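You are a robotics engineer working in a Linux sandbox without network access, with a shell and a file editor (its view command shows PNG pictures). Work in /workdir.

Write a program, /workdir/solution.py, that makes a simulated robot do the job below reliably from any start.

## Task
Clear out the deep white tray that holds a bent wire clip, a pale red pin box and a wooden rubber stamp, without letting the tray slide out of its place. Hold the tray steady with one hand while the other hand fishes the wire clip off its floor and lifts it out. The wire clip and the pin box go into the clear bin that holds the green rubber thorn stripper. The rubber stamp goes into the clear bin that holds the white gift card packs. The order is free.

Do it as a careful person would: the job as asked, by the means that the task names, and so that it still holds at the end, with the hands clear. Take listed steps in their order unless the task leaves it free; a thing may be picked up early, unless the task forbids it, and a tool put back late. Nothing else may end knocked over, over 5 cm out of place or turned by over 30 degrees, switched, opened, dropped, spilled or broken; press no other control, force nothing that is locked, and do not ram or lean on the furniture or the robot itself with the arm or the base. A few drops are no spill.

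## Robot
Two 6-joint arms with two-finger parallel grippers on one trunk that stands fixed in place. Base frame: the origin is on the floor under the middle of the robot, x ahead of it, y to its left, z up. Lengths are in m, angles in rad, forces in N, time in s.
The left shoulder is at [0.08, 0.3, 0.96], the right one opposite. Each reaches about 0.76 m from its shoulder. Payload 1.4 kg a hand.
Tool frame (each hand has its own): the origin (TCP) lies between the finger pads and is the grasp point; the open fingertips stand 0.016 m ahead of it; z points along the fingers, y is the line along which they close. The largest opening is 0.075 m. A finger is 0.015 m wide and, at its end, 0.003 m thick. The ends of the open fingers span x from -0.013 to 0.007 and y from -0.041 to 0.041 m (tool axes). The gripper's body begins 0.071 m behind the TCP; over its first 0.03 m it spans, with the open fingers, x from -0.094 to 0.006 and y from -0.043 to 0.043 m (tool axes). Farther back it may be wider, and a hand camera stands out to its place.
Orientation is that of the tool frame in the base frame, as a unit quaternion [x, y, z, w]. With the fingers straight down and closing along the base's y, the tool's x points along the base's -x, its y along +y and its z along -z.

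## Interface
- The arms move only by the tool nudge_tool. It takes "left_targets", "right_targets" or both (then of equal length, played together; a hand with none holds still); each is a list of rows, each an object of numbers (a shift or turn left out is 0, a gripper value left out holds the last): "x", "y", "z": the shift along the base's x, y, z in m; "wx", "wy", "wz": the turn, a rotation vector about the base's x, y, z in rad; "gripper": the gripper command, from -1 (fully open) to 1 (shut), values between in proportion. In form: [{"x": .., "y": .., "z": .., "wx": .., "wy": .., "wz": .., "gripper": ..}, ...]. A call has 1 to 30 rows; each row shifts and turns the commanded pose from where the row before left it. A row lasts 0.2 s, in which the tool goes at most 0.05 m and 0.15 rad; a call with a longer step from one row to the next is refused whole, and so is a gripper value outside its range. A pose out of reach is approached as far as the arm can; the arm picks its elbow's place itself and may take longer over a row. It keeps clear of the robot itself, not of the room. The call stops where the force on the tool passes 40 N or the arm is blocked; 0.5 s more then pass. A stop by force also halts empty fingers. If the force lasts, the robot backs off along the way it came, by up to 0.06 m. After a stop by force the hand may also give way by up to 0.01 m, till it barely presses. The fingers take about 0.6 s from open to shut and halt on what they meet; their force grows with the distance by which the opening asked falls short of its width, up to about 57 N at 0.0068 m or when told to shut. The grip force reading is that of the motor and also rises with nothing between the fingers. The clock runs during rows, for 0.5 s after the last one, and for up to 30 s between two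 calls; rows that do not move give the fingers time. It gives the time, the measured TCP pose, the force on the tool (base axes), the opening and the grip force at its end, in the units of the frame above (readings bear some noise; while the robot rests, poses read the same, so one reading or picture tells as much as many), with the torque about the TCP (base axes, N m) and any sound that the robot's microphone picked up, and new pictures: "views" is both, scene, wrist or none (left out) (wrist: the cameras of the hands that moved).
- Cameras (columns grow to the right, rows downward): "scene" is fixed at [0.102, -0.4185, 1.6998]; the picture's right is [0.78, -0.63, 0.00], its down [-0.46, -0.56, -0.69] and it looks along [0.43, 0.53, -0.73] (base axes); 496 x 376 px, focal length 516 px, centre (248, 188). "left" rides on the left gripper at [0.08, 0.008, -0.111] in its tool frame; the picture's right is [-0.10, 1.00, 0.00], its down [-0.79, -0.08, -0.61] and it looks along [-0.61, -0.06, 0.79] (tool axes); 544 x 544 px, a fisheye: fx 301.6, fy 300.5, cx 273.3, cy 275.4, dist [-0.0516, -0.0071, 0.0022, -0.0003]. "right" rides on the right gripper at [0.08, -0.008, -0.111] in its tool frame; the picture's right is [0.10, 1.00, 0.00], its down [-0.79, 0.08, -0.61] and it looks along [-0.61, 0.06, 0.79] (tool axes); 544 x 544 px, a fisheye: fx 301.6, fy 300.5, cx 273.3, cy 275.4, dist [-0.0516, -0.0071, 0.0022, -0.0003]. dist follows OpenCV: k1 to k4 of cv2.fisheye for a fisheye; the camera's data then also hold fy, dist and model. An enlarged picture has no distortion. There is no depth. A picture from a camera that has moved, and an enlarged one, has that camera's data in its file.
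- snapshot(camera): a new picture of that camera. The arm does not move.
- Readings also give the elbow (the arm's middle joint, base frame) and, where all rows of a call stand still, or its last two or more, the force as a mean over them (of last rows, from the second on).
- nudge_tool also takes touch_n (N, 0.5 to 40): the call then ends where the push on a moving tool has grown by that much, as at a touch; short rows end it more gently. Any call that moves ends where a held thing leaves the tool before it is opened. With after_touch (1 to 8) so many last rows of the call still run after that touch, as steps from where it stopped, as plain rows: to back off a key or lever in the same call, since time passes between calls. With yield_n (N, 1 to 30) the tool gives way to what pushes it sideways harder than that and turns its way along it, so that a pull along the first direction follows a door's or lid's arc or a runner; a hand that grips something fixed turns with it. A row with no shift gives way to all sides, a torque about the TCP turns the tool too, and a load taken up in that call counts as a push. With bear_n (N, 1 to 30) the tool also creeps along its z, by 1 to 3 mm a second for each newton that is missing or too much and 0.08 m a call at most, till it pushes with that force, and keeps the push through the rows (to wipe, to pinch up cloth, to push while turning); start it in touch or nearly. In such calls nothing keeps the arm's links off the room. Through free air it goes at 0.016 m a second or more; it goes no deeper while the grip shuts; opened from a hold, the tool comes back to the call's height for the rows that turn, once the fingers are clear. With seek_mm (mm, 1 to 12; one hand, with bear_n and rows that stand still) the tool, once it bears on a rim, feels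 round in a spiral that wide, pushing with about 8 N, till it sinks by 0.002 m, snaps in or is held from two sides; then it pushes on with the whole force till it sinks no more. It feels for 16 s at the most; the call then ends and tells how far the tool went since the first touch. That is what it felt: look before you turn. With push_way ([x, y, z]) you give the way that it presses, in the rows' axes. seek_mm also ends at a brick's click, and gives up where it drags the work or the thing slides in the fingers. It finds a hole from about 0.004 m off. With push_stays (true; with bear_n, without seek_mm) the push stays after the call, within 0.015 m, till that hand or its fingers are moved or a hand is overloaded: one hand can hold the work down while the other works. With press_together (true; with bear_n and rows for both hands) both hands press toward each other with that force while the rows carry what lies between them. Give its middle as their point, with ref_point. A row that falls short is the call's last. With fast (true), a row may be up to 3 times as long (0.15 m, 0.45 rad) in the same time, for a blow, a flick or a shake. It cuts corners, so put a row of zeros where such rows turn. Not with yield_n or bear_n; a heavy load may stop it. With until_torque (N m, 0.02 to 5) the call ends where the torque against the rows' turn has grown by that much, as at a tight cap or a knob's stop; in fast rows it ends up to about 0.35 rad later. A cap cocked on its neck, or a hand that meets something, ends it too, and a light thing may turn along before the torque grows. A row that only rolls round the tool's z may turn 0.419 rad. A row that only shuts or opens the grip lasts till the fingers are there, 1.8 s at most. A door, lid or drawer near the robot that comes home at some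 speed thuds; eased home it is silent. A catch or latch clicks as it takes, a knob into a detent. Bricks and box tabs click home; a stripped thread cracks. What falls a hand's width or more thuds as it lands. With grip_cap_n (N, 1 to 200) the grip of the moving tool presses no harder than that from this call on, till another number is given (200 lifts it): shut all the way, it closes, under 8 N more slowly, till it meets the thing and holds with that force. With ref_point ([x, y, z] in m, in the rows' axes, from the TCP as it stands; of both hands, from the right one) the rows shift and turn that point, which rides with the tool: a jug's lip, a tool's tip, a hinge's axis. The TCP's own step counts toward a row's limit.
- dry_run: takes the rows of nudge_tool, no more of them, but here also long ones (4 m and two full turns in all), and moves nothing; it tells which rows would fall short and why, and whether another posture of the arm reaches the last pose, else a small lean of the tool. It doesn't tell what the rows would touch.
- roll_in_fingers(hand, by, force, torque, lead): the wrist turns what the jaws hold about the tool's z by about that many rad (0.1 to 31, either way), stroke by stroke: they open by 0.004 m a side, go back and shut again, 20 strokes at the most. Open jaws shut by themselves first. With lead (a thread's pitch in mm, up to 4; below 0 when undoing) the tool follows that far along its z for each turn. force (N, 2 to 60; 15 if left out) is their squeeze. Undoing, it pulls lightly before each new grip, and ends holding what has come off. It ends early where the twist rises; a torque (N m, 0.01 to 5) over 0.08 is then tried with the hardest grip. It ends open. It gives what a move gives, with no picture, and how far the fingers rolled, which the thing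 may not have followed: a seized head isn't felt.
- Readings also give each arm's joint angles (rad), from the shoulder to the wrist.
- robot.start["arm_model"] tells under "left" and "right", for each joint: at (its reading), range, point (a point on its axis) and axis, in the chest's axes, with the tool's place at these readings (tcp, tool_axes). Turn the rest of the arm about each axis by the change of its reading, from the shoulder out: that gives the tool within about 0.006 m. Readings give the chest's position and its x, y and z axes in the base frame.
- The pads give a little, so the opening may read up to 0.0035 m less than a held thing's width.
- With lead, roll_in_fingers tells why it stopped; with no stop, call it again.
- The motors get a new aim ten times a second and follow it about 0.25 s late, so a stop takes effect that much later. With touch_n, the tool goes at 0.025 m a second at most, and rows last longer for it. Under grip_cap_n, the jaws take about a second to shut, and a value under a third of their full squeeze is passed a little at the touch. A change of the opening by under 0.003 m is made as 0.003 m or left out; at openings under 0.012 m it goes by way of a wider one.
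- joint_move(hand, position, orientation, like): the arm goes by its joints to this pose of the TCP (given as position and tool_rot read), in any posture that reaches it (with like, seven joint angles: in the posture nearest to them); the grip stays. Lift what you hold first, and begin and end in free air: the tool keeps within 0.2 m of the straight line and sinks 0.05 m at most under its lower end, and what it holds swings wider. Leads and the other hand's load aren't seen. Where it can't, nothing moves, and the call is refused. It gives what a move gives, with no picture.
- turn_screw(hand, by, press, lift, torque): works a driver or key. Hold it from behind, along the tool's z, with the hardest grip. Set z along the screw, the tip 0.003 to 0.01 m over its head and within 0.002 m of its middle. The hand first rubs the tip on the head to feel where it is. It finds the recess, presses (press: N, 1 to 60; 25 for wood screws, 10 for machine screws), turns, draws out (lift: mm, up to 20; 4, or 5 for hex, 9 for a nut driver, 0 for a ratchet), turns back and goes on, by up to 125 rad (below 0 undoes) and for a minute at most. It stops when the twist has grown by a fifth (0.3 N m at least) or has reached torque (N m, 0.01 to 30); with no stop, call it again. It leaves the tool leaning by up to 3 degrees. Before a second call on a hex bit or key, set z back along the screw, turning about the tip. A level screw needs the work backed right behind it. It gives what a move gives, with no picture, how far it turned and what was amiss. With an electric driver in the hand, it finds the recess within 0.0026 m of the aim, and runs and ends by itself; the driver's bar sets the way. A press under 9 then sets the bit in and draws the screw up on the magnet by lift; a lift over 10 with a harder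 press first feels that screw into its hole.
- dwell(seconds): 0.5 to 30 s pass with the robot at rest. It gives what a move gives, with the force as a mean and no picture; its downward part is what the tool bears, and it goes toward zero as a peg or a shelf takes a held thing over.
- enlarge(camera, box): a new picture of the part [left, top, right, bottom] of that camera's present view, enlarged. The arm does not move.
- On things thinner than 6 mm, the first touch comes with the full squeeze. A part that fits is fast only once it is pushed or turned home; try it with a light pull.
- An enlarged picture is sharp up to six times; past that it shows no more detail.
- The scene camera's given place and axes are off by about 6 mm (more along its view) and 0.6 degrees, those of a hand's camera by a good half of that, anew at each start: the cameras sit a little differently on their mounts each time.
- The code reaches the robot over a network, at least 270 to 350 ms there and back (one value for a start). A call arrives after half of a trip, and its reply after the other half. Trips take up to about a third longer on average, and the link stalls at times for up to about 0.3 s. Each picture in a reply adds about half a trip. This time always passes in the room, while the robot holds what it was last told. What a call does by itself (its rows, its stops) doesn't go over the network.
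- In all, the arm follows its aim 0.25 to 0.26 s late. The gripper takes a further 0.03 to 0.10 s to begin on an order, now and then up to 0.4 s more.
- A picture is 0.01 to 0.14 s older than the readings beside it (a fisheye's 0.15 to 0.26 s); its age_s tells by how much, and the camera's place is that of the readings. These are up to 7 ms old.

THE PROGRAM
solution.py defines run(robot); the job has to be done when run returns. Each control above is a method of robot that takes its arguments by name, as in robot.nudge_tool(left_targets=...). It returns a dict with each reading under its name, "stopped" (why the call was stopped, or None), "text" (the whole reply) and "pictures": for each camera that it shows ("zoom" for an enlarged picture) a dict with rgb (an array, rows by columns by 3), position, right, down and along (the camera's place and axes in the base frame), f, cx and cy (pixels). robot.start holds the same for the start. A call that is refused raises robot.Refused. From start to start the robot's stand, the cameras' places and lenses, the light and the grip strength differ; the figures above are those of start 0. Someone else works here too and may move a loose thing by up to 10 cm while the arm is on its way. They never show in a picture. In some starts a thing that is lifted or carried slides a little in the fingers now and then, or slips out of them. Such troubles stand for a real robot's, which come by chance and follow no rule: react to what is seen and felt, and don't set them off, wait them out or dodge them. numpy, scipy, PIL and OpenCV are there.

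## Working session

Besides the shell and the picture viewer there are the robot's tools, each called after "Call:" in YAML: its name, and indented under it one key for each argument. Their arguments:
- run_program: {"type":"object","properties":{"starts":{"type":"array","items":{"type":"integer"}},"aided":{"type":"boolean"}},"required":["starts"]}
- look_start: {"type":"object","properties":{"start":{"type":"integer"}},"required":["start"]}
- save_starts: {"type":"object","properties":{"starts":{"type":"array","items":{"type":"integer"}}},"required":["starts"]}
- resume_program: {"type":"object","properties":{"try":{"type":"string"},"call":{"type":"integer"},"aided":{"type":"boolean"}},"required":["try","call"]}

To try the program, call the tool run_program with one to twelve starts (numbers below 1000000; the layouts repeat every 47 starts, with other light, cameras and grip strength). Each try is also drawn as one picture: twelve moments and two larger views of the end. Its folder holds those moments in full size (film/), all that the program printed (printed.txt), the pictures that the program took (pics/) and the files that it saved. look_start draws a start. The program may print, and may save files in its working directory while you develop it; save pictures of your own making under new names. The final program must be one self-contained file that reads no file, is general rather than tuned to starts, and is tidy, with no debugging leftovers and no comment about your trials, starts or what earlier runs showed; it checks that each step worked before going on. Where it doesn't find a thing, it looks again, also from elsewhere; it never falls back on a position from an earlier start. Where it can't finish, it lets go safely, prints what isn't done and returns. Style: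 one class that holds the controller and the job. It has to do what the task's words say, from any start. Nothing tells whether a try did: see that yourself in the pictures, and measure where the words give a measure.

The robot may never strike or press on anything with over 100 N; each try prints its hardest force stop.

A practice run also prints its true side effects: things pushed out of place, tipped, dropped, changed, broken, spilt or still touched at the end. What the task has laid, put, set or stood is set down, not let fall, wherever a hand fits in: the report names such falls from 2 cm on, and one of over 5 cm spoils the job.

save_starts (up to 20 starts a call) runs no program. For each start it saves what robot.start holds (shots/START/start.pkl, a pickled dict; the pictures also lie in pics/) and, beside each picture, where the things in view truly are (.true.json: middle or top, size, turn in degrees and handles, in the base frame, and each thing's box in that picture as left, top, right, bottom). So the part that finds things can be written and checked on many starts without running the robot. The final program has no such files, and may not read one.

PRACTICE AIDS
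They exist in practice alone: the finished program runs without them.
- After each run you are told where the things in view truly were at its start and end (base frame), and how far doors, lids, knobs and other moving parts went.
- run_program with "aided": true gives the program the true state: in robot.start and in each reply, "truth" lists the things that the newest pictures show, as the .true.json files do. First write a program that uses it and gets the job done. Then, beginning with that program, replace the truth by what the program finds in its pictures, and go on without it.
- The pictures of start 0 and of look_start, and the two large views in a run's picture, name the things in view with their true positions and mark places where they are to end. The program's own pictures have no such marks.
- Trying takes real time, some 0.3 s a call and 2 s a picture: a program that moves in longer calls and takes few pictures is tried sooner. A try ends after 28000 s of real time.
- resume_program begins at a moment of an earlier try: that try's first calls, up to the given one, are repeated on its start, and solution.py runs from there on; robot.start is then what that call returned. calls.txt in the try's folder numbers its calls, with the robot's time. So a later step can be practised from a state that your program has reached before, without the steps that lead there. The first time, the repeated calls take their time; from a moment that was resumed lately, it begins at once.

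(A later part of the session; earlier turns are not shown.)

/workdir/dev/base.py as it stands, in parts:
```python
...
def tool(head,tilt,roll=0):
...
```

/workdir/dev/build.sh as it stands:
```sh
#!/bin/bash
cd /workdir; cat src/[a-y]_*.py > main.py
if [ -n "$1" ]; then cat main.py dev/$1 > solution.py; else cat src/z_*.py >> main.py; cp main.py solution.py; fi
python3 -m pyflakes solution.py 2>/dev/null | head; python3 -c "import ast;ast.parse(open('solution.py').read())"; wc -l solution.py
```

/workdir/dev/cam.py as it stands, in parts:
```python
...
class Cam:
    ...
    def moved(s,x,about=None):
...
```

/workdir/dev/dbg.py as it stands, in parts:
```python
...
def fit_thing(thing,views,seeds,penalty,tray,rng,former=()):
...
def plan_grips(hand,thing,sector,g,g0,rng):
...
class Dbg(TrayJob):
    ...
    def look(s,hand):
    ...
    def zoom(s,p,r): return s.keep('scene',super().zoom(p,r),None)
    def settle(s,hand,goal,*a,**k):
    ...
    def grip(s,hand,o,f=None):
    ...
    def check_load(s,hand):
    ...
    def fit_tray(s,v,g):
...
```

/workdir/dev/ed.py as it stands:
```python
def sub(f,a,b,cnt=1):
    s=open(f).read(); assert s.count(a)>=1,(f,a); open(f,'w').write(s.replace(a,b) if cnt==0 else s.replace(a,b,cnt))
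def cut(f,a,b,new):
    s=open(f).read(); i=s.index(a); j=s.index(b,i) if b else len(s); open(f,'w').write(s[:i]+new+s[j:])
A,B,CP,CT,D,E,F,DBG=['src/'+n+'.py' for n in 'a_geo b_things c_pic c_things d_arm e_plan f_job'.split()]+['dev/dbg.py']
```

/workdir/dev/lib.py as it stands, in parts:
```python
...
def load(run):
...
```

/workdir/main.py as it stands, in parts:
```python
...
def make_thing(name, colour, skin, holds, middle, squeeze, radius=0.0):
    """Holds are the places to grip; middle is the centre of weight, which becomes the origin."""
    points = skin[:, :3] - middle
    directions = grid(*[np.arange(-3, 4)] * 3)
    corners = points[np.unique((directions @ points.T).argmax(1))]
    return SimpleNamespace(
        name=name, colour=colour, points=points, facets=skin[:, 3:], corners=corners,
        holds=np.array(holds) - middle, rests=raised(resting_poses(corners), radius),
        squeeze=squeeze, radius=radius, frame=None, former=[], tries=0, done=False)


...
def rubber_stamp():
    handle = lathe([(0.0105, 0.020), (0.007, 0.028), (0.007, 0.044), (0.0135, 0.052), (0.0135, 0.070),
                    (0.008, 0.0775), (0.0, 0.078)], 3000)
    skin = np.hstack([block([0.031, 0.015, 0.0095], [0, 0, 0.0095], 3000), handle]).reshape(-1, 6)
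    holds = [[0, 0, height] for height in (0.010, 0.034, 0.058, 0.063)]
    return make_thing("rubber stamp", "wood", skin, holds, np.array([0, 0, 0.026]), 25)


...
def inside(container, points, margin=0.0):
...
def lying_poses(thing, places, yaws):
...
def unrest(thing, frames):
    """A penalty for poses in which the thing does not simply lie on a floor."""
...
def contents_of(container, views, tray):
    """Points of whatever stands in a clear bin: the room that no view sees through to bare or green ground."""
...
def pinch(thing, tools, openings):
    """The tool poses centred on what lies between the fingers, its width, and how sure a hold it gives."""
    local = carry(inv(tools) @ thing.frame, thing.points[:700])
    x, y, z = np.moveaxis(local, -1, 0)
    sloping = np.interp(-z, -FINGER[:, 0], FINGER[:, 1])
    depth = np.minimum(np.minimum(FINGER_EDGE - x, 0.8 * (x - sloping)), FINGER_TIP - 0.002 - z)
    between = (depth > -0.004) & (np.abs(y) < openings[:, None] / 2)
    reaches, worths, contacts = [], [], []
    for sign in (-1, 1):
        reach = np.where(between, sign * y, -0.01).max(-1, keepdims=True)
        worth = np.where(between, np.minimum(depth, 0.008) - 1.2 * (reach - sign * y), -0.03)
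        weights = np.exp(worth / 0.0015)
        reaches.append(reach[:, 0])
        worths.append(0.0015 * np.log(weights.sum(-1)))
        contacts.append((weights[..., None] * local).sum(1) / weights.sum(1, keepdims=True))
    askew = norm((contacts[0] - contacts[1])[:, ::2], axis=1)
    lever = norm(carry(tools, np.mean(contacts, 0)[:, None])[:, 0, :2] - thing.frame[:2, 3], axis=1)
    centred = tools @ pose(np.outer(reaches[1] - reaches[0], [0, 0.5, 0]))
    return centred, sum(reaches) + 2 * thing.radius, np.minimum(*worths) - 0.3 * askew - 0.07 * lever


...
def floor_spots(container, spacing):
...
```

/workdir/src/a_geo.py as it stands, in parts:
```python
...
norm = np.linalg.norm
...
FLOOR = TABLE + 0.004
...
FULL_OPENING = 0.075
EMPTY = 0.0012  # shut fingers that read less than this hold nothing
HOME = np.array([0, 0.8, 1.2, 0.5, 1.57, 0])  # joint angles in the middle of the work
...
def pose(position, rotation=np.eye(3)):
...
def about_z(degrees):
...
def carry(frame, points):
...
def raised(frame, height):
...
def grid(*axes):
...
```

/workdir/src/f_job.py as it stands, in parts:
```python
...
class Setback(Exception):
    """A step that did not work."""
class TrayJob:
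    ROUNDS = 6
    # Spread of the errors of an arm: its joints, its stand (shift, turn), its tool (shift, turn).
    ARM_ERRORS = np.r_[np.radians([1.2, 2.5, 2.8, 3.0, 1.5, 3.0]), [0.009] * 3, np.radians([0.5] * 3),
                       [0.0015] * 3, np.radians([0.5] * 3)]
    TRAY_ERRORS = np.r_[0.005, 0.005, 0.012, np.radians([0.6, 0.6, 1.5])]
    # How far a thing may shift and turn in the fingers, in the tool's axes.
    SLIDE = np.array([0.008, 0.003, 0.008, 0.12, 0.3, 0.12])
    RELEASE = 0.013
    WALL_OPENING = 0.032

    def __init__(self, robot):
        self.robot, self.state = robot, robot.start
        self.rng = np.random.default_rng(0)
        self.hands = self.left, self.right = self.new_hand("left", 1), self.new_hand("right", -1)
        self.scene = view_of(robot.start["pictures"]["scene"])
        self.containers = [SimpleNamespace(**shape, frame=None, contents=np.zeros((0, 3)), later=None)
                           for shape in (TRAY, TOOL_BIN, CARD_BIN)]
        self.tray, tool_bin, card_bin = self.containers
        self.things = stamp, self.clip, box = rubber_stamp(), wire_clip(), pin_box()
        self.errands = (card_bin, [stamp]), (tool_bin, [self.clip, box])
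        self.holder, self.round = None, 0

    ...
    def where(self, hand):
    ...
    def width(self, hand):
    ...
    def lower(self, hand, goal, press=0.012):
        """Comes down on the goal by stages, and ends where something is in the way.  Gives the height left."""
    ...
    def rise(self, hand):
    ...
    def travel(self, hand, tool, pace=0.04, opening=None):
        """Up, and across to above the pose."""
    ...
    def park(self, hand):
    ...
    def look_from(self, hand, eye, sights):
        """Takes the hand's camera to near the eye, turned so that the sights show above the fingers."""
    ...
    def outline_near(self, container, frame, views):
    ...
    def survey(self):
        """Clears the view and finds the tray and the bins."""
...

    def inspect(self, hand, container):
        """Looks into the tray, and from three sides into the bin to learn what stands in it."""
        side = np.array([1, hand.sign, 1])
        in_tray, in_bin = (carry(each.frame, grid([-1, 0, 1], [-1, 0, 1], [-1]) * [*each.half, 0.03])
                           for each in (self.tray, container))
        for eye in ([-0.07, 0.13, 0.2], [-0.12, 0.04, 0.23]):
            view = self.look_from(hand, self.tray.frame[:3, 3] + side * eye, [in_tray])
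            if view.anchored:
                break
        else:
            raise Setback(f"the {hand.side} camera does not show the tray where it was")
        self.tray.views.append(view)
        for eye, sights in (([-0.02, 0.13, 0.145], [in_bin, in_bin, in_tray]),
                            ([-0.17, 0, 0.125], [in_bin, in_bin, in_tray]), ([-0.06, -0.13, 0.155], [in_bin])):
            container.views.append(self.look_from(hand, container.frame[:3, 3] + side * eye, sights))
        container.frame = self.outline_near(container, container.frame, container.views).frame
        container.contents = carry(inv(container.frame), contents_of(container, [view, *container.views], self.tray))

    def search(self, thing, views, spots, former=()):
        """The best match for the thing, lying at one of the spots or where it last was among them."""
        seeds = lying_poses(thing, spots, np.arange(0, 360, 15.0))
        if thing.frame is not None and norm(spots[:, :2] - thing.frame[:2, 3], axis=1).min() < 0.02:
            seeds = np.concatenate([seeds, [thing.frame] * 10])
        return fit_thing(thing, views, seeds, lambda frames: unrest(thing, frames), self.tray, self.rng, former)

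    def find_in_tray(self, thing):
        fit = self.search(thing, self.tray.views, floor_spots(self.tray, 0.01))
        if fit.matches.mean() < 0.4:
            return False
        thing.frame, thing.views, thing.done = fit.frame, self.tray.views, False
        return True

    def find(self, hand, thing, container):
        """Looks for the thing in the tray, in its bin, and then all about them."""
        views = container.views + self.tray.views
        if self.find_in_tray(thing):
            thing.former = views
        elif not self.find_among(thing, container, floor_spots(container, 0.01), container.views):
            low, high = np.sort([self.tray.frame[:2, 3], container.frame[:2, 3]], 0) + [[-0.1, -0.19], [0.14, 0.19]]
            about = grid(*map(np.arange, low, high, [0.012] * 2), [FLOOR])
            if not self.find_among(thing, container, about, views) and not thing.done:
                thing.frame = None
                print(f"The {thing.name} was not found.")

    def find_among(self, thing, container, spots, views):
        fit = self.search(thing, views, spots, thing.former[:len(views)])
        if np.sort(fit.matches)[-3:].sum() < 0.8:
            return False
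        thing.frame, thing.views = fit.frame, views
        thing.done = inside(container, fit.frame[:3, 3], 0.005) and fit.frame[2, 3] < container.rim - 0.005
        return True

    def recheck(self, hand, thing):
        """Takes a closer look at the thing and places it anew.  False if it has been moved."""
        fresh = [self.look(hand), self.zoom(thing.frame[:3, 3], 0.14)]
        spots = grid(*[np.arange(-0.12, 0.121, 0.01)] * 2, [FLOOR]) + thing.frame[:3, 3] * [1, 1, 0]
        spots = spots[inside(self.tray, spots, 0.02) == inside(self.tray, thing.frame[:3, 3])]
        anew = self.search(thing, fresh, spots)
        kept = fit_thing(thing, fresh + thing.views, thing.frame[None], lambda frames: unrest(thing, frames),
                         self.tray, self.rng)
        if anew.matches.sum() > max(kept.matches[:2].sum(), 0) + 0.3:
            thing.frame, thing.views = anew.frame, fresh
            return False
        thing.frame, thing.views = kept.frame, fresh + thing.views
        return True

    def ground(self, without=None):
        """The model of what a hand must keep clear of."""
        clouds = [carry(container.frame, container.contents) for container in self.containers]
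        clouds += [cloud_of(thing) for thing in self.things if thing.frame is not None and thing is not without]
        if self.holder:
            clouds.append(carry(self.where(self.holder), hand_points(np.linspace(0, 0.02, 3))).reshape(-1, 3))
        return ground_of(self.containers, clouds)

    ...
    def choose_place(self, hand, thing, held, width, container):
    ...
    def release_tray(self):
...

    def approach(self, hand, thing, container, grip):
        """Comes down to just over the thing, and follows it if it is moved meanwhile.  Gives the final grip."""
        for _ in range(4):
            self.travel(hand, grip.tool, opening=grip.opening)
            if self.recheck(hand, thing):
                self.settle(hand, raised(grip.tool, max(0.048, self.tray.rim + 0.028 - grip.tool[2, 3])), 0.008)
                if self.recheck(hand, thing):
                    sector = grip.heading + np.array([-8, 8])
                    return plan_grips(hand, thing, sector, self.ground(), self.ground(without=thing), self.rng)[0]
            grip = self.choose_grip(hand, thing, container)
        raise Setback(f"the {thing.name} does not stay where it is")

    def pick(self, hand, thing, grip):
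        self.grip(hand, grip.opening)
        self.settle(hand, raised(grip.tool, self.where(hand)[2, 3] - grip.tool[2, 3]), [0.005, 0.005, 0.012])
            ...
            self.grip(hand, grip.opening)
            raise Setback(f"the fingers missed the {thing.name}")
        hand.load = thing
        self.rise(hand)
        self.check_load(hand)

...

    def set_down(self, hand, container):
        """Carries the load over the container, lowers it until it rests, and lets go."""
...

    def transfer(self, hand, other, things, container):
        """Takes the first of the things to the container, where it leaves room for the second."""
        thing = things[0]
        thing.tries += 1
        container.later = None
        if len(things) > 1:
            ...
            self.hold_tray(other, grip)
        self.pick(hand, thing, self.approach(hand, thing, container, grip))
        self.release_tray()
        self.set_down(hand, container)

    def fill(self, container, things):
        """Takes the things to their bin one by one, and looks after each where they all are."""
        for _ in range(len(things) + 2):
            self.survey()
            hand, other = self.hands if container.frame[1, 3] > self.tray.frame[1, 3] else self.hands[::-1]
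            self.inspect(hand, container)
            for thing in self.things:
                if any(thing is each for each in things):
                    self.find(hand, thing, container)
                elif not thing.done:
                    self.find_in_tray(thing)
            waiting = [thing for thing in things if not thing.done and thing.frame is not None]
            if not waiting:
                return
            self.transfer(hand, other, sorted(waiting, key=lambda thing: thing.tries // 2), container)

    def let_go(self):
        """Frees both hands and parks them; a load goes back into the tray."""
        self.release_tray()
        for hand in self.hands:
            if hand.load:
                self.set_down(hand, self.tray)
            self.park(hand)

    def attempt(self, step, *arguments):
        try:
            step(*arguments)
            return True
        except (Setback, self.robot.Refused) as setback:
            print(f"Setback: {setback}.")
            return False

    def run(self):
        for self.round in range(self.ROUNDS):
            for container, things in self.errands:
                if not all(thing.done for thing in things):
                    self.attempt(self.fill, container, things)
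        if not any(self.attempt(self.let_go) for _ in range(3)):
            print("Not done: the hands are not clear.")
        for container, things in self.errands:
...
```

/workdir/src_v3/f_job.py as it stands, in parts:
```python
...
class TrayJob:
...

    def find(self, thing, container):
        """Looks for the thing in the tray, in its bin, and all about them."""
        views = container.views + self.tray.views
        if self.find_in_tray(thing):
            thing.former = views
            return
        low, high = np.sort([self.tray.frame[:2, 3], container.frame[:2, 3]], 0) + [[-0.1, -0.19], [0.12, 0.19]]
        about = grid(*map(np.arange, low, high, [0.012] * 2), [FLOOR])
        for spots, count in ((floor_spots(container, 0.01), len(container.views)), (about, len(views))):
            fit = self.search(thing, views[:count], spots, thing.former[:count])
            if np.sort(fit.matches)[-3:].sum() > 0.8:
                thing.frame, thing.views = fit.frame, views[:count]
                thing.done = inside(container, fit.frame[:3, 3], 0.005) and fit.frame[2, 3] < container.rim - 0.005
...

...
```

View /workdir/view/m.png

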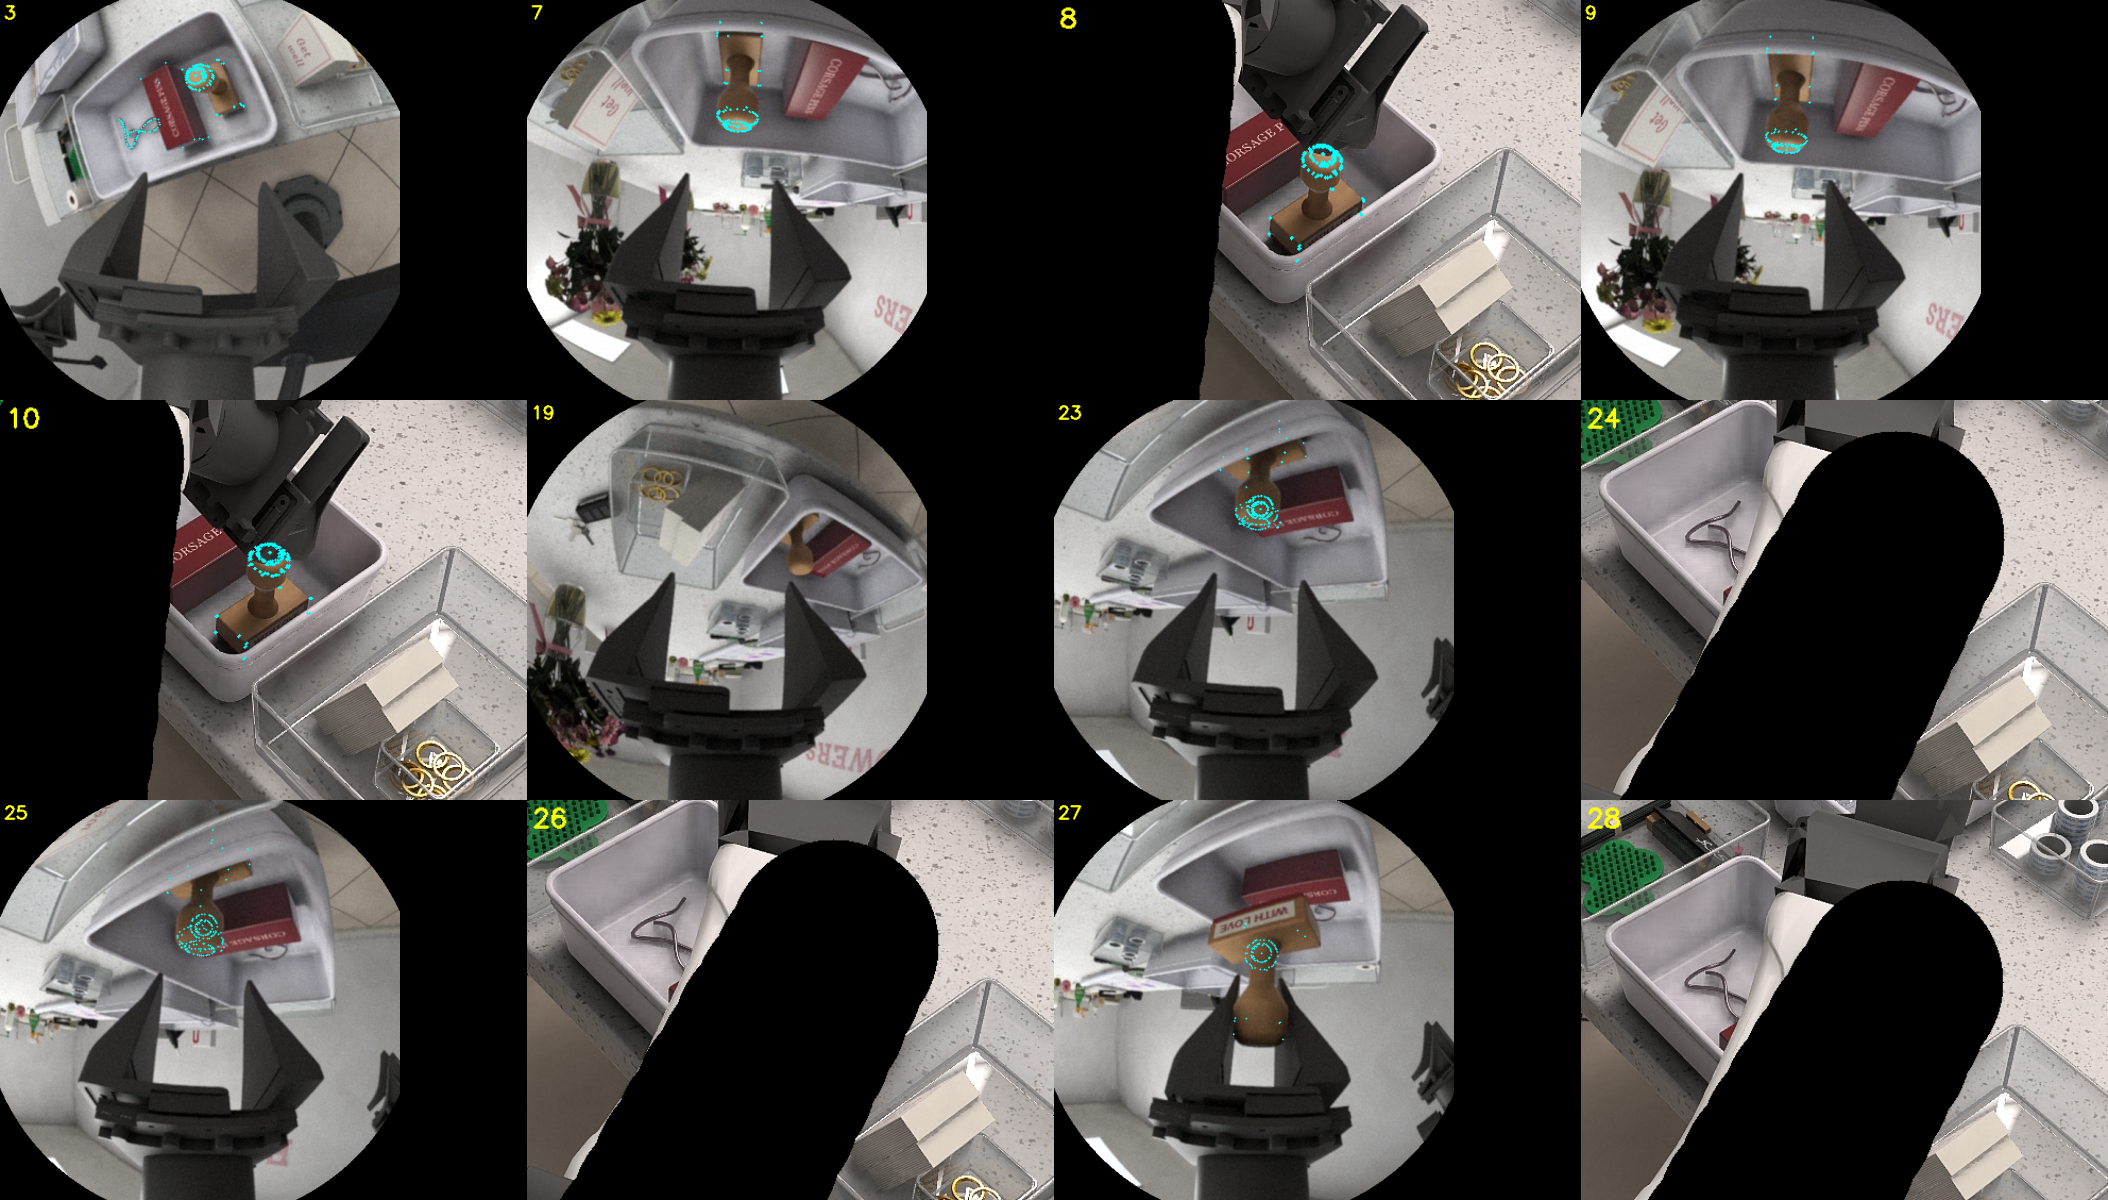

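```bash
cd /workdir; python3 - <<'EOF'
exec(open('dev/ed.py').read())
cut(F,'    def inspect','    def search','''    def inspect(self, hand, container):
        """Looks into the tray, and from three sides into the bin.  After a setback the viewpoints are others."""
        def look_into(target, eye, sights):
            eye = np.array(eye) * [1, hand.sign, 1] + self.rng.uniform(-0.005, 0.005, 3) * min(self.setbacks, 5)
            corners = grid([-1, 0, 1], [-1, 0, 1], [-1])
            sights = [carry(each.frame, corners * [*each.half, 0.03]) for each in (target, target, *sights)]
            target.views.append(self.look_from(hand, target.frame[:3, 3] + eye, sights))

        for eye in ([-0.06, -0.05, 0.2], [-0.07, 0.13, 0.2]):
            look_into(self.tray, eye, [])
        if not any(view.anchored for view in self.tray.views[1:]):
            raise Setback(f"the {hand.side} camera does not show the tray where it was")
        for eye in ([-0.02, 0.13, 0.145], [-0.17, 0, 0.125]):
            look_into(container, eye, [self.tray])
        look_into(container, [-0.06, -0.13, 0.155], [])
        container.frame = self.outline_near(container, container.frame, container.views).frame
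        container.contents = contents_of(container, [self.tray.views[-1], *container.views], self.tray)

''')
cut(F,'    def find(self','    def find_among','''    def find(self, thing, container):
        """Looks for the thing in the tray, in its bin, and then all about them and on their rims."""
        views = container.views + self.tray.views
        if self.find_in_tray(thing):
            thing.former = views
        elif not self.find_among(thing, container, floor_spots(container, 0.01), container.views):
            low, high = np.sort([self.tray.frame[:2, 3], container.frame[:2, 3]], 0) + [[-0.1, -0.19], [0.14, 0.19]]
            about = grid(*map(np.arange, low, high, [0.014] * 2), [FLOOR, container.rim])
            if not self.find_among(thing, container, about, views) and not thing.done:
                thing.frame = None

''')
cut(F,'    def recheck','    def ground','''    def recheck(self, hand, thing):
        """Takes a closer look at the thing, to place it better and to see whether it has been moved."""
        fresh = [self.look(hand), self.zoom(thing.frame[:3, 3], 0.14)]
        shifts = grid(*[np.arange(-0.11, 0.111, 0.01)] * 2, [0])
        shifts = shifts[inside(self.tray, thing.frame[:3, 3] + shifts, 0.02) == inside(self.tray, thing.frame[:3, 3])]
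        seeds = pose(thing.frame[:3, 3] + shifts[:, None], about_z(np.arange(0, 360, 15.0)) @ thing.frame[:3, :3])
        anew = self.fit(thing, fresh, seeds.reshape(-1, 4, 4))
        kept = self.fit(thing, fresh + thing.views, thing.frame[None])
        if anew.matches.sum() > max(kept.matches[:2].sum(), 0.2) + 0.3:
            if norm(thing.frame[:3, 3] - thing.doubted) > 0.005:
                thing.doubted = thing.frame[:3, 3]
                raise Setback(f"the {thing.name} seems to have been moved")
        thing.frame, thing.views = kept.frame, fresh + thing.views

''')
cut(F,'    def search','    def find_in_tray','''    def fit(self, thing, views, seeds, former=()):
        return fit_thing(thing, views, seeds, lambda frames: unrest(thing, frames), self.tray, self.rng, former)

    def search(self, thing, views, spots, former=()):
        """The best match for the thing, lying at one of the spots or where it last was among them."""
        seeds = lying_poses(thing, spots, np.arange(0, 360, 15.0))
        if thing.frame is not None and norm(spots[:, :2] - thing.frame[:2, 3], axis=1).min() < 0.02:
            seeds = np.concatenate([seeds, [thing.frame] * 10])
        return self.fit(thing, views, seeds, former)

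''')
sub(F,"clouds = [carry(container.frame, container.contents) for container in self.containers]","clouds = [container.contents for container in self.containers]")
cut(F,'    def approach','    def pick','''    def approach(self, hand, thing, grip):
        """Comes down to just over the thing, looking at it twice on the way.  Gives the final grip."""
        self.travel(hand, grip.tool, opening=grip.opening)
        self.recheck(hand, thing)
        self.settle(hand, raised(grip.tool, max(0.048, self.tray.rim + 0.028 - grip.tool[2, 3])), 0.008)
        self.recheck(hand, thing)
        sector = grip.heading + np.array([-8, 8])
        return plan_grips(hand, thing, sector, self.ground(), self.ground(without=thing), self.rng)[0]

''')
cut(F,'    def set_down','    def transfer','''    def set_down(self, hand, container, least_score=-np.inf, most_height=np.inf):
        """Carries the load over the container, lowers it until it rests, and lets go."""
        thing = hand.load
        self.travel(hand, self.choose_place(hand, thing, hand.held, self.width(hand), container).tool, 0.025)
        self.fit_tray(self.zoom(self.tray.frame[:3, 3], 0.16), self.tray.frame)
        self.check_load(hand)
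        place = self.choose_place(hand, thing, hand.held, self.width(hand), container)
        if place.score < least_score:
            raise Setback(f"the {thing.name} has slid too far in the fingers")
        self.travel(hand, place.tool, 0.02)
        if self.lower(hand, raised(place.tool, -place.sink), press=0.008) > place.sink + most_height:
            raise Setback(f"something is in the way of the {thing.name}")
        thing.frame = self.where(hand) @ hand.held
        self.grip(hand, self.width(hand) + self.RELEASE + 0.001)
        hand.load = None
        self.rise(hand)

''')
sub(F,'''self.approach(hand, thing, container, grip))
        self.release_tray()
        self.set_down(hand, container)''','''self.approach(hand, thing, grip))
        self.release_tray()
        self.set_down(hand, container, grip.place.score - 0.012 * (thing.tries + 0.5), 0.01 + 0.006 * thing.tries)''')
sub(F,'''        thing.tries += 1
''','')
sub(F,'''        hand.load = thing
''','''        hand.load = thing
''')
sub(F,'''        self.pick(hand, thing, self.approach(hand, thing, grip))
''','''        final = self.approach(hand, thing, grip)
        thing.tries += 1
        self.pick(hand, thing, final)
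''')
cut(F,'    def fill','    def attempt','''    def fill(self, container, things):
        """Takes the things to their bin one by one, and looks after each where they all are."""
        for _ in range(len(things) + 1):
            self.survey()
            hand, other = self.hands if container.frame[1, 3] > self.tray.frame[1, 3] else self.hands[::-1]
            self.inspect(hand, container)
            for thing in self.things:
                if any(thing is each for each in things):
                    self.find(thing, container)
                elif not thing.done:
                    self.find_in_tray(thing)
            waiting = [thing for thing in things if not thing.done and thing.frame is not None]
            if not waiting:
                break
            self.transfer(hand, other, sorted(waiting, key=lambda thing: thing.tries // 3), container)
        for thing in things:
            if not thing.done:
                raise Setback(f"the {thing.name} was not seen in its bin")

    def let_go(self):
        """Frees both hands and parks them; a load goes back into the tray."""
        self.release_tray()
        for hand in self.hands:
            if hand.load and self.grip(hand, 0, hand.load.squeeze) > EMPTY:
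                self.set_down(hand, self.tray)
            hand.load = None
            self.park(hand)

''')
cut(F,'            print(f"Setback','        if not any(self.attempt','''            print(f"Setback: {setback}.")
            self.setbacks += 1
            return False

    def run(self):
        for container, things in self.errands * self.ROUNDS:
            for _ in range(self.ATTEMPTS):
                if not all(thing.done for thing in things):
                    self.attempt(self.fill, container, things)
''')
sub(F,"    ROUNDS = 6\n","    ROUNDS, ATTEMPTS = 2, 4\n")
sub(F,"self.holder, self.round = None, 0","self.holder, self.setbacks = None, 0")
sub(B,"former=[], tries=0","former=[], doubted=np.zeros(3), tries=0")
sub(B,"np.array([0, 0, 0.026]), 25)","np.array([0, 0, 0.026]), 30)")
sub(E,'''    lever = norm(carry(tools, np.mean(contacts, 0)[:, None])[:, 0, :2] - thing.frame[:2, 3], axis=1)
''','''    contact = carry(tools, np.mean(contacts, 0)[:, None])[:, 0]
    lever, sunk = norm(contact[:, :2] - thing.frame[:2, 3], axis=1), np.minimum(contact[:, 2] - tools[:, 2, 3], 0.008)
''')
sub(E,"np.minimum(*worths) - 0.3 * askew - 0.07 * lever","np.minimum(*worths) - 0.3 * askew - 0.07 * lever + 0.12 * sunk")
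EOF
dev/build.sh dbg.py; sed -n '/^transfer left/,$p' runs/014_start1/log.txt | grep -v "TRUTH\|outline\|  look" | cut -c1-200; python3 dev/w3.py wirpin 014_start0 014_start1
```

```text
1370 solution.py
transfer left right wire clip bin with the thorn stripper t193 call 86
   grips 26 [  2 -15 931] h1 t48 o68 w40 c12 | 26 [  1 -15 932] h0 t48 o68 w40 c13 | 24 [ -2 -15 931] h1 t46 o68 w40 c10 |
   place 30 [ -3   1 925] h-79 t46 perch 0 sink 0 lean 2 cl 10 9
   grips 18 [  6  75 931] h14 t41 o35 w5 c12 | 17 [ 10  77 925] h18 t41 o34 w6 c11 | 12 [ -4  48 922] h-80 t42 o45 w20 c11 |
   place 49 [ -2  23 913] h-66 t37 perch 0 sink 0 lean 3 cl 10 5
   place 47 [-15  34 912] h20 t41 perch 0 sink 0 lean 1 cl 3 7
   place 46 [-25 -21 911] h34 t28 perch -0 sink 0 lean 1 cl 16 9
hold_tray right  t193 call 86
   wall 9 [-74 -82 964] h79 t39
  settle [ -74  -82 1009] calls 1 True lack [-0.8  0.1  4.5] lead [-1.1  1.7  3.5] [5.3, -0.4, 2.0]
  settle [-74 -82 986] calls 1 True lack [ 0.8 -0.9 -0.8] lead [-0.2  0.8  2.6] [3.4, 0.4, 1.6]
  settle [-74 -82 974] calls 1 True lack [ 0.3 -0.1  0.1] lead [0.1 0.7 2.8] [3.7, 1.6, 2.7]
  settle [-74 -82 964] calls 1 True lack [ 0.1 -0.2  0.1] lead [0.2 0.5 2.8] [4.1, 0.8, 0.5]
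  grip 0 -> 2.9 12.8 moved [ 0.5  0.6 -0.6]
approach left wire clip bin with the thorn stripper  t219 call 93
   fit wire clip [31, 32] n 12682 [ -1  61 910] yaw -1 lean 0 gap -1 m [86 77] 0.6s err [-2.  2. -0.] y90 t2
   fit wire clip [31, 32, 23, 26] n 1 [  0  62 910] yaw -0 lean 0 gap -1 m [84 78 75 74] 0.6s err [-2.  2. -0.] y90 t2
  settle [  6  75 998] calls 1 True lack [ 1.1  2.  -2.6] lead [ 1.3  1.4 -4.1] [-8.4, 5.1, -2.3]
   fit wire clip [33, 34] n 13042 [ -1  62 910] yaw -0 lean 0 gap -1 m [83 73] 0.7s err [-1.  2. -0.] y90 t2
   fit wire clip [33, 34, 31, 32, 23, 26] n 1 [  0  62 910] yaw -0 lean 0 gap -1 m [81 74 85 77 74 74] 0.9s err [-1.  2. -0.] y90 t2
   grips 17 [ 10  76 927] h19 t41 o35 w5 c11 |
pick left wire clip  t228 call 99
  grip 35 -> 35.0 0.0 moved [0.5 1.  0. ]
  settle [ 10  76 999] calls 1 True lack [-0.5 -1.4  3.8] lead [ 0.2 -1.  -0.3] [5.5, -3.0, 1.7]
  settle [ 10  76 967] calls 1 True lack [ 0.9  0.2 -4.5] lead [ 1.1 -0.8 -4.8] [-9.5, 6.8, -3.9]
  settle [ 10  76 949] calls 2 True lack [0.8 0.2 4.1] lead [1.7 0.2 7.5] [-1.0, -0.6, -2.0]
  settle [ 10  76 937] calls 1 True lack [-1.5 -1.3 -3.8] lead [ 0.3 -1.1  3.7] [5.8, -4.8, 2.3]
  settle [ 10  76 927] calls 2 True lack [-0.2 -0.1 -1.3] lead [ 0.3 -3.   5. ] [-3.7, 1.5, -2.9]
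  grip 0 -> 1.7 54.8 moved [-0.1 -1.3  0.2]
   fit wire clip [35, 36] n 3000 [   0   65 1012] yaw -13 lean 11 gap 99 m [78 54] 0.6s err [ 4.  2. -1.] y79 t8
  slid [ 1.6  2.3 -1.3] [ 9.4 -0.1  6.6] w 0.0021
  grip 32 -> 31.7 0.1 moved [ 0.5  0.4 -0. ]
set_down left bin with the thorn stripper t258 call 114
   place 55 [ -2  25 913] h-44 t39 perch -0 sink 0 lean 3 cl 9 8
  tray sc 105 [534.8 -42.9] -0.3
   fit wire clip [38, 39] n 3000 [  19  240 1016] yaw -79 lean 2 gap 104 m [81 47] 0.6s err [3. 8. 1.] y12 t5
  slid [-0.5 -0.5  0.5] [ 1.  -2.3 -0.7] w 0.0021
   place 57 [ -2  27 912] h-42 t37 perch 0 sink 0 lean 2 cl 6 9
  settle [ 36 232 970] calls 1 True lack [-0.5  0.4  1.3] lead [-0.1 -2.1  6.3] [9.8, -0.5, 2.9]
  settle [ 36 232 952] calls 1 True lack [ 0.6  0.1 -0.2] lead [ 0.5 -2.   6.2] [8.6, -0.6, 2.1]
  settle [ 36 232 940] calls 1 True lack [-0.5  0.4 -3.5] lead [ 0.1 -1.6  2.6] [4.8, -0.1, 1.8]
  settle [ 36 232 930] calls 4 True lack [-1.9  0.5 -3.5] lead [ -6.2  -0.1 -11.5] [4.3, -1.0, 4.6]
  grip 16 -> 16.0 0.0 moved [-3.4  0.7 -5.2]
survey t285 call 128
  tray sc 118 [534.9 -42.6] -0.4
inspect left bin with the thorn stripper t288 call 132
find left wire clip bin with the thorn stripper t314 call 141
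   fit wire clip [40, 43] n 16632 [ 41 -20 914] yaw 153 lean 0 gap -0 m [17  4] 0.6s err [  31. -253.   -2.] y11 t3
   fit wire clip [41, 44, 45, 46] n 11890 [ 19 242 915] yaw -80 lean 1 gap 3 m [81 74 68 49] 2.2s err [3. 6. 0.] y11 t3
find left pin box bin with the thorn stripper t314 call 141
   fit pin box [40, 43] n 33274 [  2 -15 924] yaw -0 lean 0 gap 0 m [101 106] 1.0s err [ 1. -0. -0.] y0 t0
transfer left right pin box bin with the thorn stripper t314 call 141
   grips 26 [  4 -15 925] h-0 t47 o66 w40 c13 | 26 [  3 -15 926] h-0 t47 o70 w40 c13 | 25 [ -3 -15 931] h-0 t46 o75 w40 c14 |
   place 28 [-21 -22 925] h-18 t48 perch 0 sink 0 lean 1 cl 8 9
approach left pin box bin with the thorn stripper  t314 call 141
   fit pin box [47, 48] n 31690 [  1 -15 924] yaw 0 lean 0 gap 0 m [ 49 102] 1.0s err [0. 0. 0.] y0 t0
   fit pin box [47, 48, 40, 43] n 1 [  2 -15 924] yaw 0 lean 0 gap 0 m [ 49 101 101 106] 0.7s err [ 1. -0. -0.] y0 t0
  settle [  4 -15 998] calls 1 True lack [-1.2  0.6 -3.3] lead [ 0.6 -0.8 -7.1] [-12.0, 9.6, -4.8]
   fit pin box [49, 50] n 31690 [  2 -15 924] yaw -179 lean 0 gap 0 m [30 94] 1.1s err [1. 0. 0.] y0 t0
   fit pin box [49, 50, 47, 48, 40, 43] n 1 [  1 -15 924] yaw 0 lean 0 gap 0 m [ 30  94  49 101 101 106] 1.1s err [ 0. -0. -0.] y0 t0
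   grips 26 [  4 -15 926] h0 t47 o68 w40 c13 |
pick left pin box  t330 call 147
  grip 68 -> 67.1 0.1 moved [ 0.2 -0.1 -0.8]
  settle [   4  -15 1000] calls 0 True lack [-0.3  3.5  0. ] lead [ 0.4 -0.7 -6.3] [-4.8, 4.4, -1.8]
  settle [  4 -15 966] calls 1 True lack [-0.5  0.2  2.1] lead [-0.1 -0.5 -4.2] [-0.7, -0.4, 1.8]
  settle [  4 -15 948] calls 2 True lack [ 0.4  1.  -3.2] lead [ 0.7 -0.2  3.4] [-2.0, 2.7, -3.3]
  settle [  4 -15 936] calls 1 True lack [ 0.2 -0.6  3.2] lead [ 0.9 -0.8  6.6] [5.5, -6.8, 0.9]
  settle [  4 -15 926] calls 1 True lack [-0.3 -0.2 -1.1] lead [ 0.6 -0.9  5.4] [3.3, -2.8, 0.0]
  grip 0 -> 39.3 12.3 moved [ 0.8 -0.5  0.6]
   fit pin box [51, 52] n 3000 [   4  -14 1028] yaw -2 lean 7 gap 98 m [75 69] 0.8s err [-1. -2. -1.] y0 t8
  slid [ 0.9 -0.7  1. ] [0.5 1.1 1.1] w 0.0393
set_down left bin with the thorn stripper t350 call 157
   place 29 [-23 -23 925] h-14 t46 perch 0 sink 0 lean 2 cl 10 7
  tray sc 105 [534.9 -42.6] -0.4
   fit pin box [54, 55] n 3000 [  -1  193 1029] yaw -14 lean 3 gap 102 m [75 62] 0.7s err [ 1. -1. -1.] y-13 t2
  slid [ 0.7  0.1 -0.4] [-0.3  0.7  0.2] w 0.0393
   place 28 [-23 -22 925] h-16 t47 perch 0 sink 0 lean 1 cl 9 9
  settle [  4 193 969] calls 2 True lack [ 0.6 -0.4 -1. ] lead [ 0.8 -1.2  1.2] [1.6, -0.7, 1.0]
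  settle [  4 193 951] calls 1 True lack [ 0.5  0.1 -4. ] lead [ 1.3 -1.1 -2.7] [0.4, -0.6, 1.9]
  settle [  4 193 939] calls 1 True lack [-0.5 -0.3 -0.6] lead [ 0.8 -1.5 -3.3] [0.2, -0.6, 1.4]
  settle [  4 193 929] calls 2 True lack [-2.9  0.9 -2.6] lead [ -3.7  -0.1 -10.3] [1.5, -0.4, 3.4]
  grip 53 -> 53.4 0.1 moved [-0.1 -0.  -1. ]
survey t376 call 171
  tray sc 113 [534.8 -42.7] -0.5
inspect left bin with the thorn stripper t378 call 175
find left wire clip bin with the thorn stripper t403 call 184
   fit wire clip [56, 59] n 16632 [ -67 -101  914] yaw -101 lean 0 gap -0 m [-10  23] 0.6s err [ -78. -338.   -2.] y11 t3
   fit wire clip [57, 60, 61, 62] n 11890 [ 19 242 915] yaw -80 lean 1 gap 3 m [84 71 67 30] 2.1s err [3. 6. 0.] y11 t3
find left pin box bin with the thorn stripper t403 call 184
   fit pin box [56, 59] n 33264 [ -58 -142  924] yaw 170 lean 0 gap 0 m [-29  -9] 1.0s err [ -59. -336.   -4.] y-15 t0
   fit pin box [57, 60, 61, 62] n 23770 [  2 195 924] yaw -15 lean 0 gap 0 m [ 89  72  59 105] 3.6s err [ 1.  1. -4.] y-15 t0
END t416 [np.True_, np.True_, np.True_]
```

View /workdir/view/m.png

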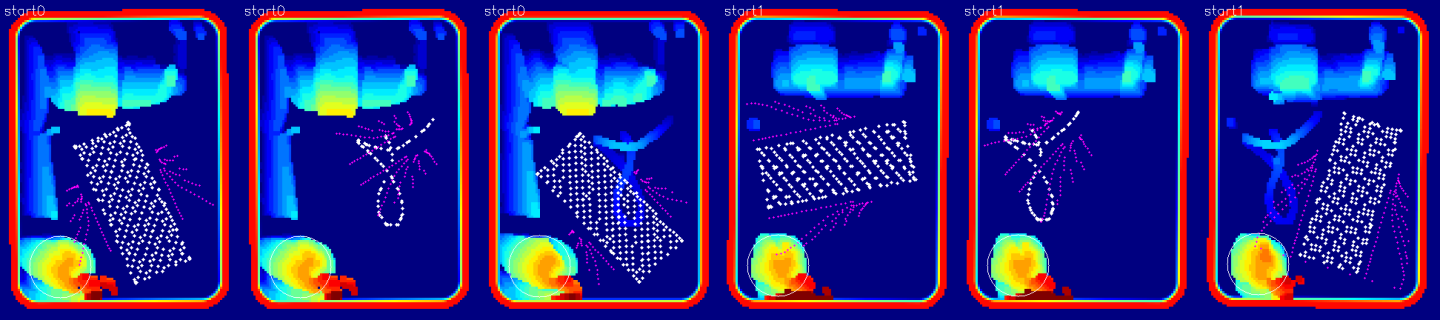

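```bash
cd /workdir; python3 - <<'EOF'
import pickle,glob
for f in sorted(glob.glob('runs/01[1-4]*/log.pkl')):
    L=pickle.load(open(f,'rb'));o=[]
    for e in L['log']:
        w=e['r'].get(e['h']+'_grip_width')
        if w is not None and w<.008: o.append('%s%.1f/%.0f'%(e['h'][0],w*1e3,e['r'][e['h']+'_grasp_force']))
    print(f[5:15],*o[:14])
EOF
```

```text
011_start0 r2.7/13 r2.6/12 r2.7/13 r2.7/14 r2.6/12 l2.6/28 l2.6/28 l2.6/28 l2.6/29 l2.6/28 l2.6/28 l2.6/28 l2.6/28 l2.6/29
012_start0 r2.7/13 l3.2/24 l3.2/25 l3.2/25 l3.2/25 l3.2/25 l3.2/24 l3.2/24 l3.2/24 l3.2/24 l3.2/24 l3.2/24 l3.2/24 l3.2/24
012_start1 r2.9/13 l2.9/29 l2.9/29 l2.9/29 l2.9/29 l2.9/29 l2.9/29 l2.9/28 l2.9/29 l2.9/29 l2.9/28 l2.9/28 l2.9/28 l2.9/29
012_start2 r2.8/13 l2.8/24 l2.8/24 l2.8/24 l2.8/24 l2.8/24 l2.8/24 l2.8/24 l2.8/24 l2.8/24 l2.8/24 l2.8/24 l2.8/25 l2.8/24
012_start3 r2.8/14 l2.1/59 l2.4/26 l2.4/25 l2.4/26 l2.4/26 l2.4/25 l2.4/25 l2.4/26 l2.4/25 l2.4/25 l2.4/26 l2.4/25 l2.4/25
013_start0
013_start1
013_start2
013_start3
014_start0 r0.0/19 r0.0/19 r0.0/19 r0.0/20 r2.7/28 l2.6/24 l2.6/24 l2.6/25 l2.6/25 l2.6/25 l2.6/25 l2.6/25 l2.6/25 l2.6/25
014_start1 r2.9/13 l1.7/55 l2.1/29 l2.1/29 l2.1/29 l2.1/29 l2.1/29 l2.1/29 l2.1/28 l2.1/29 l2.1/29 l1.9/28 l1.9/29 l1.9/28
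```

```bash
cd /workdir; sed -i 's/^EMPTY = 0.0012/EMPTY = 0.0006/' src/a_geo.py; dev/build.sh dbg.py
```

```text
1370 solution.py
```

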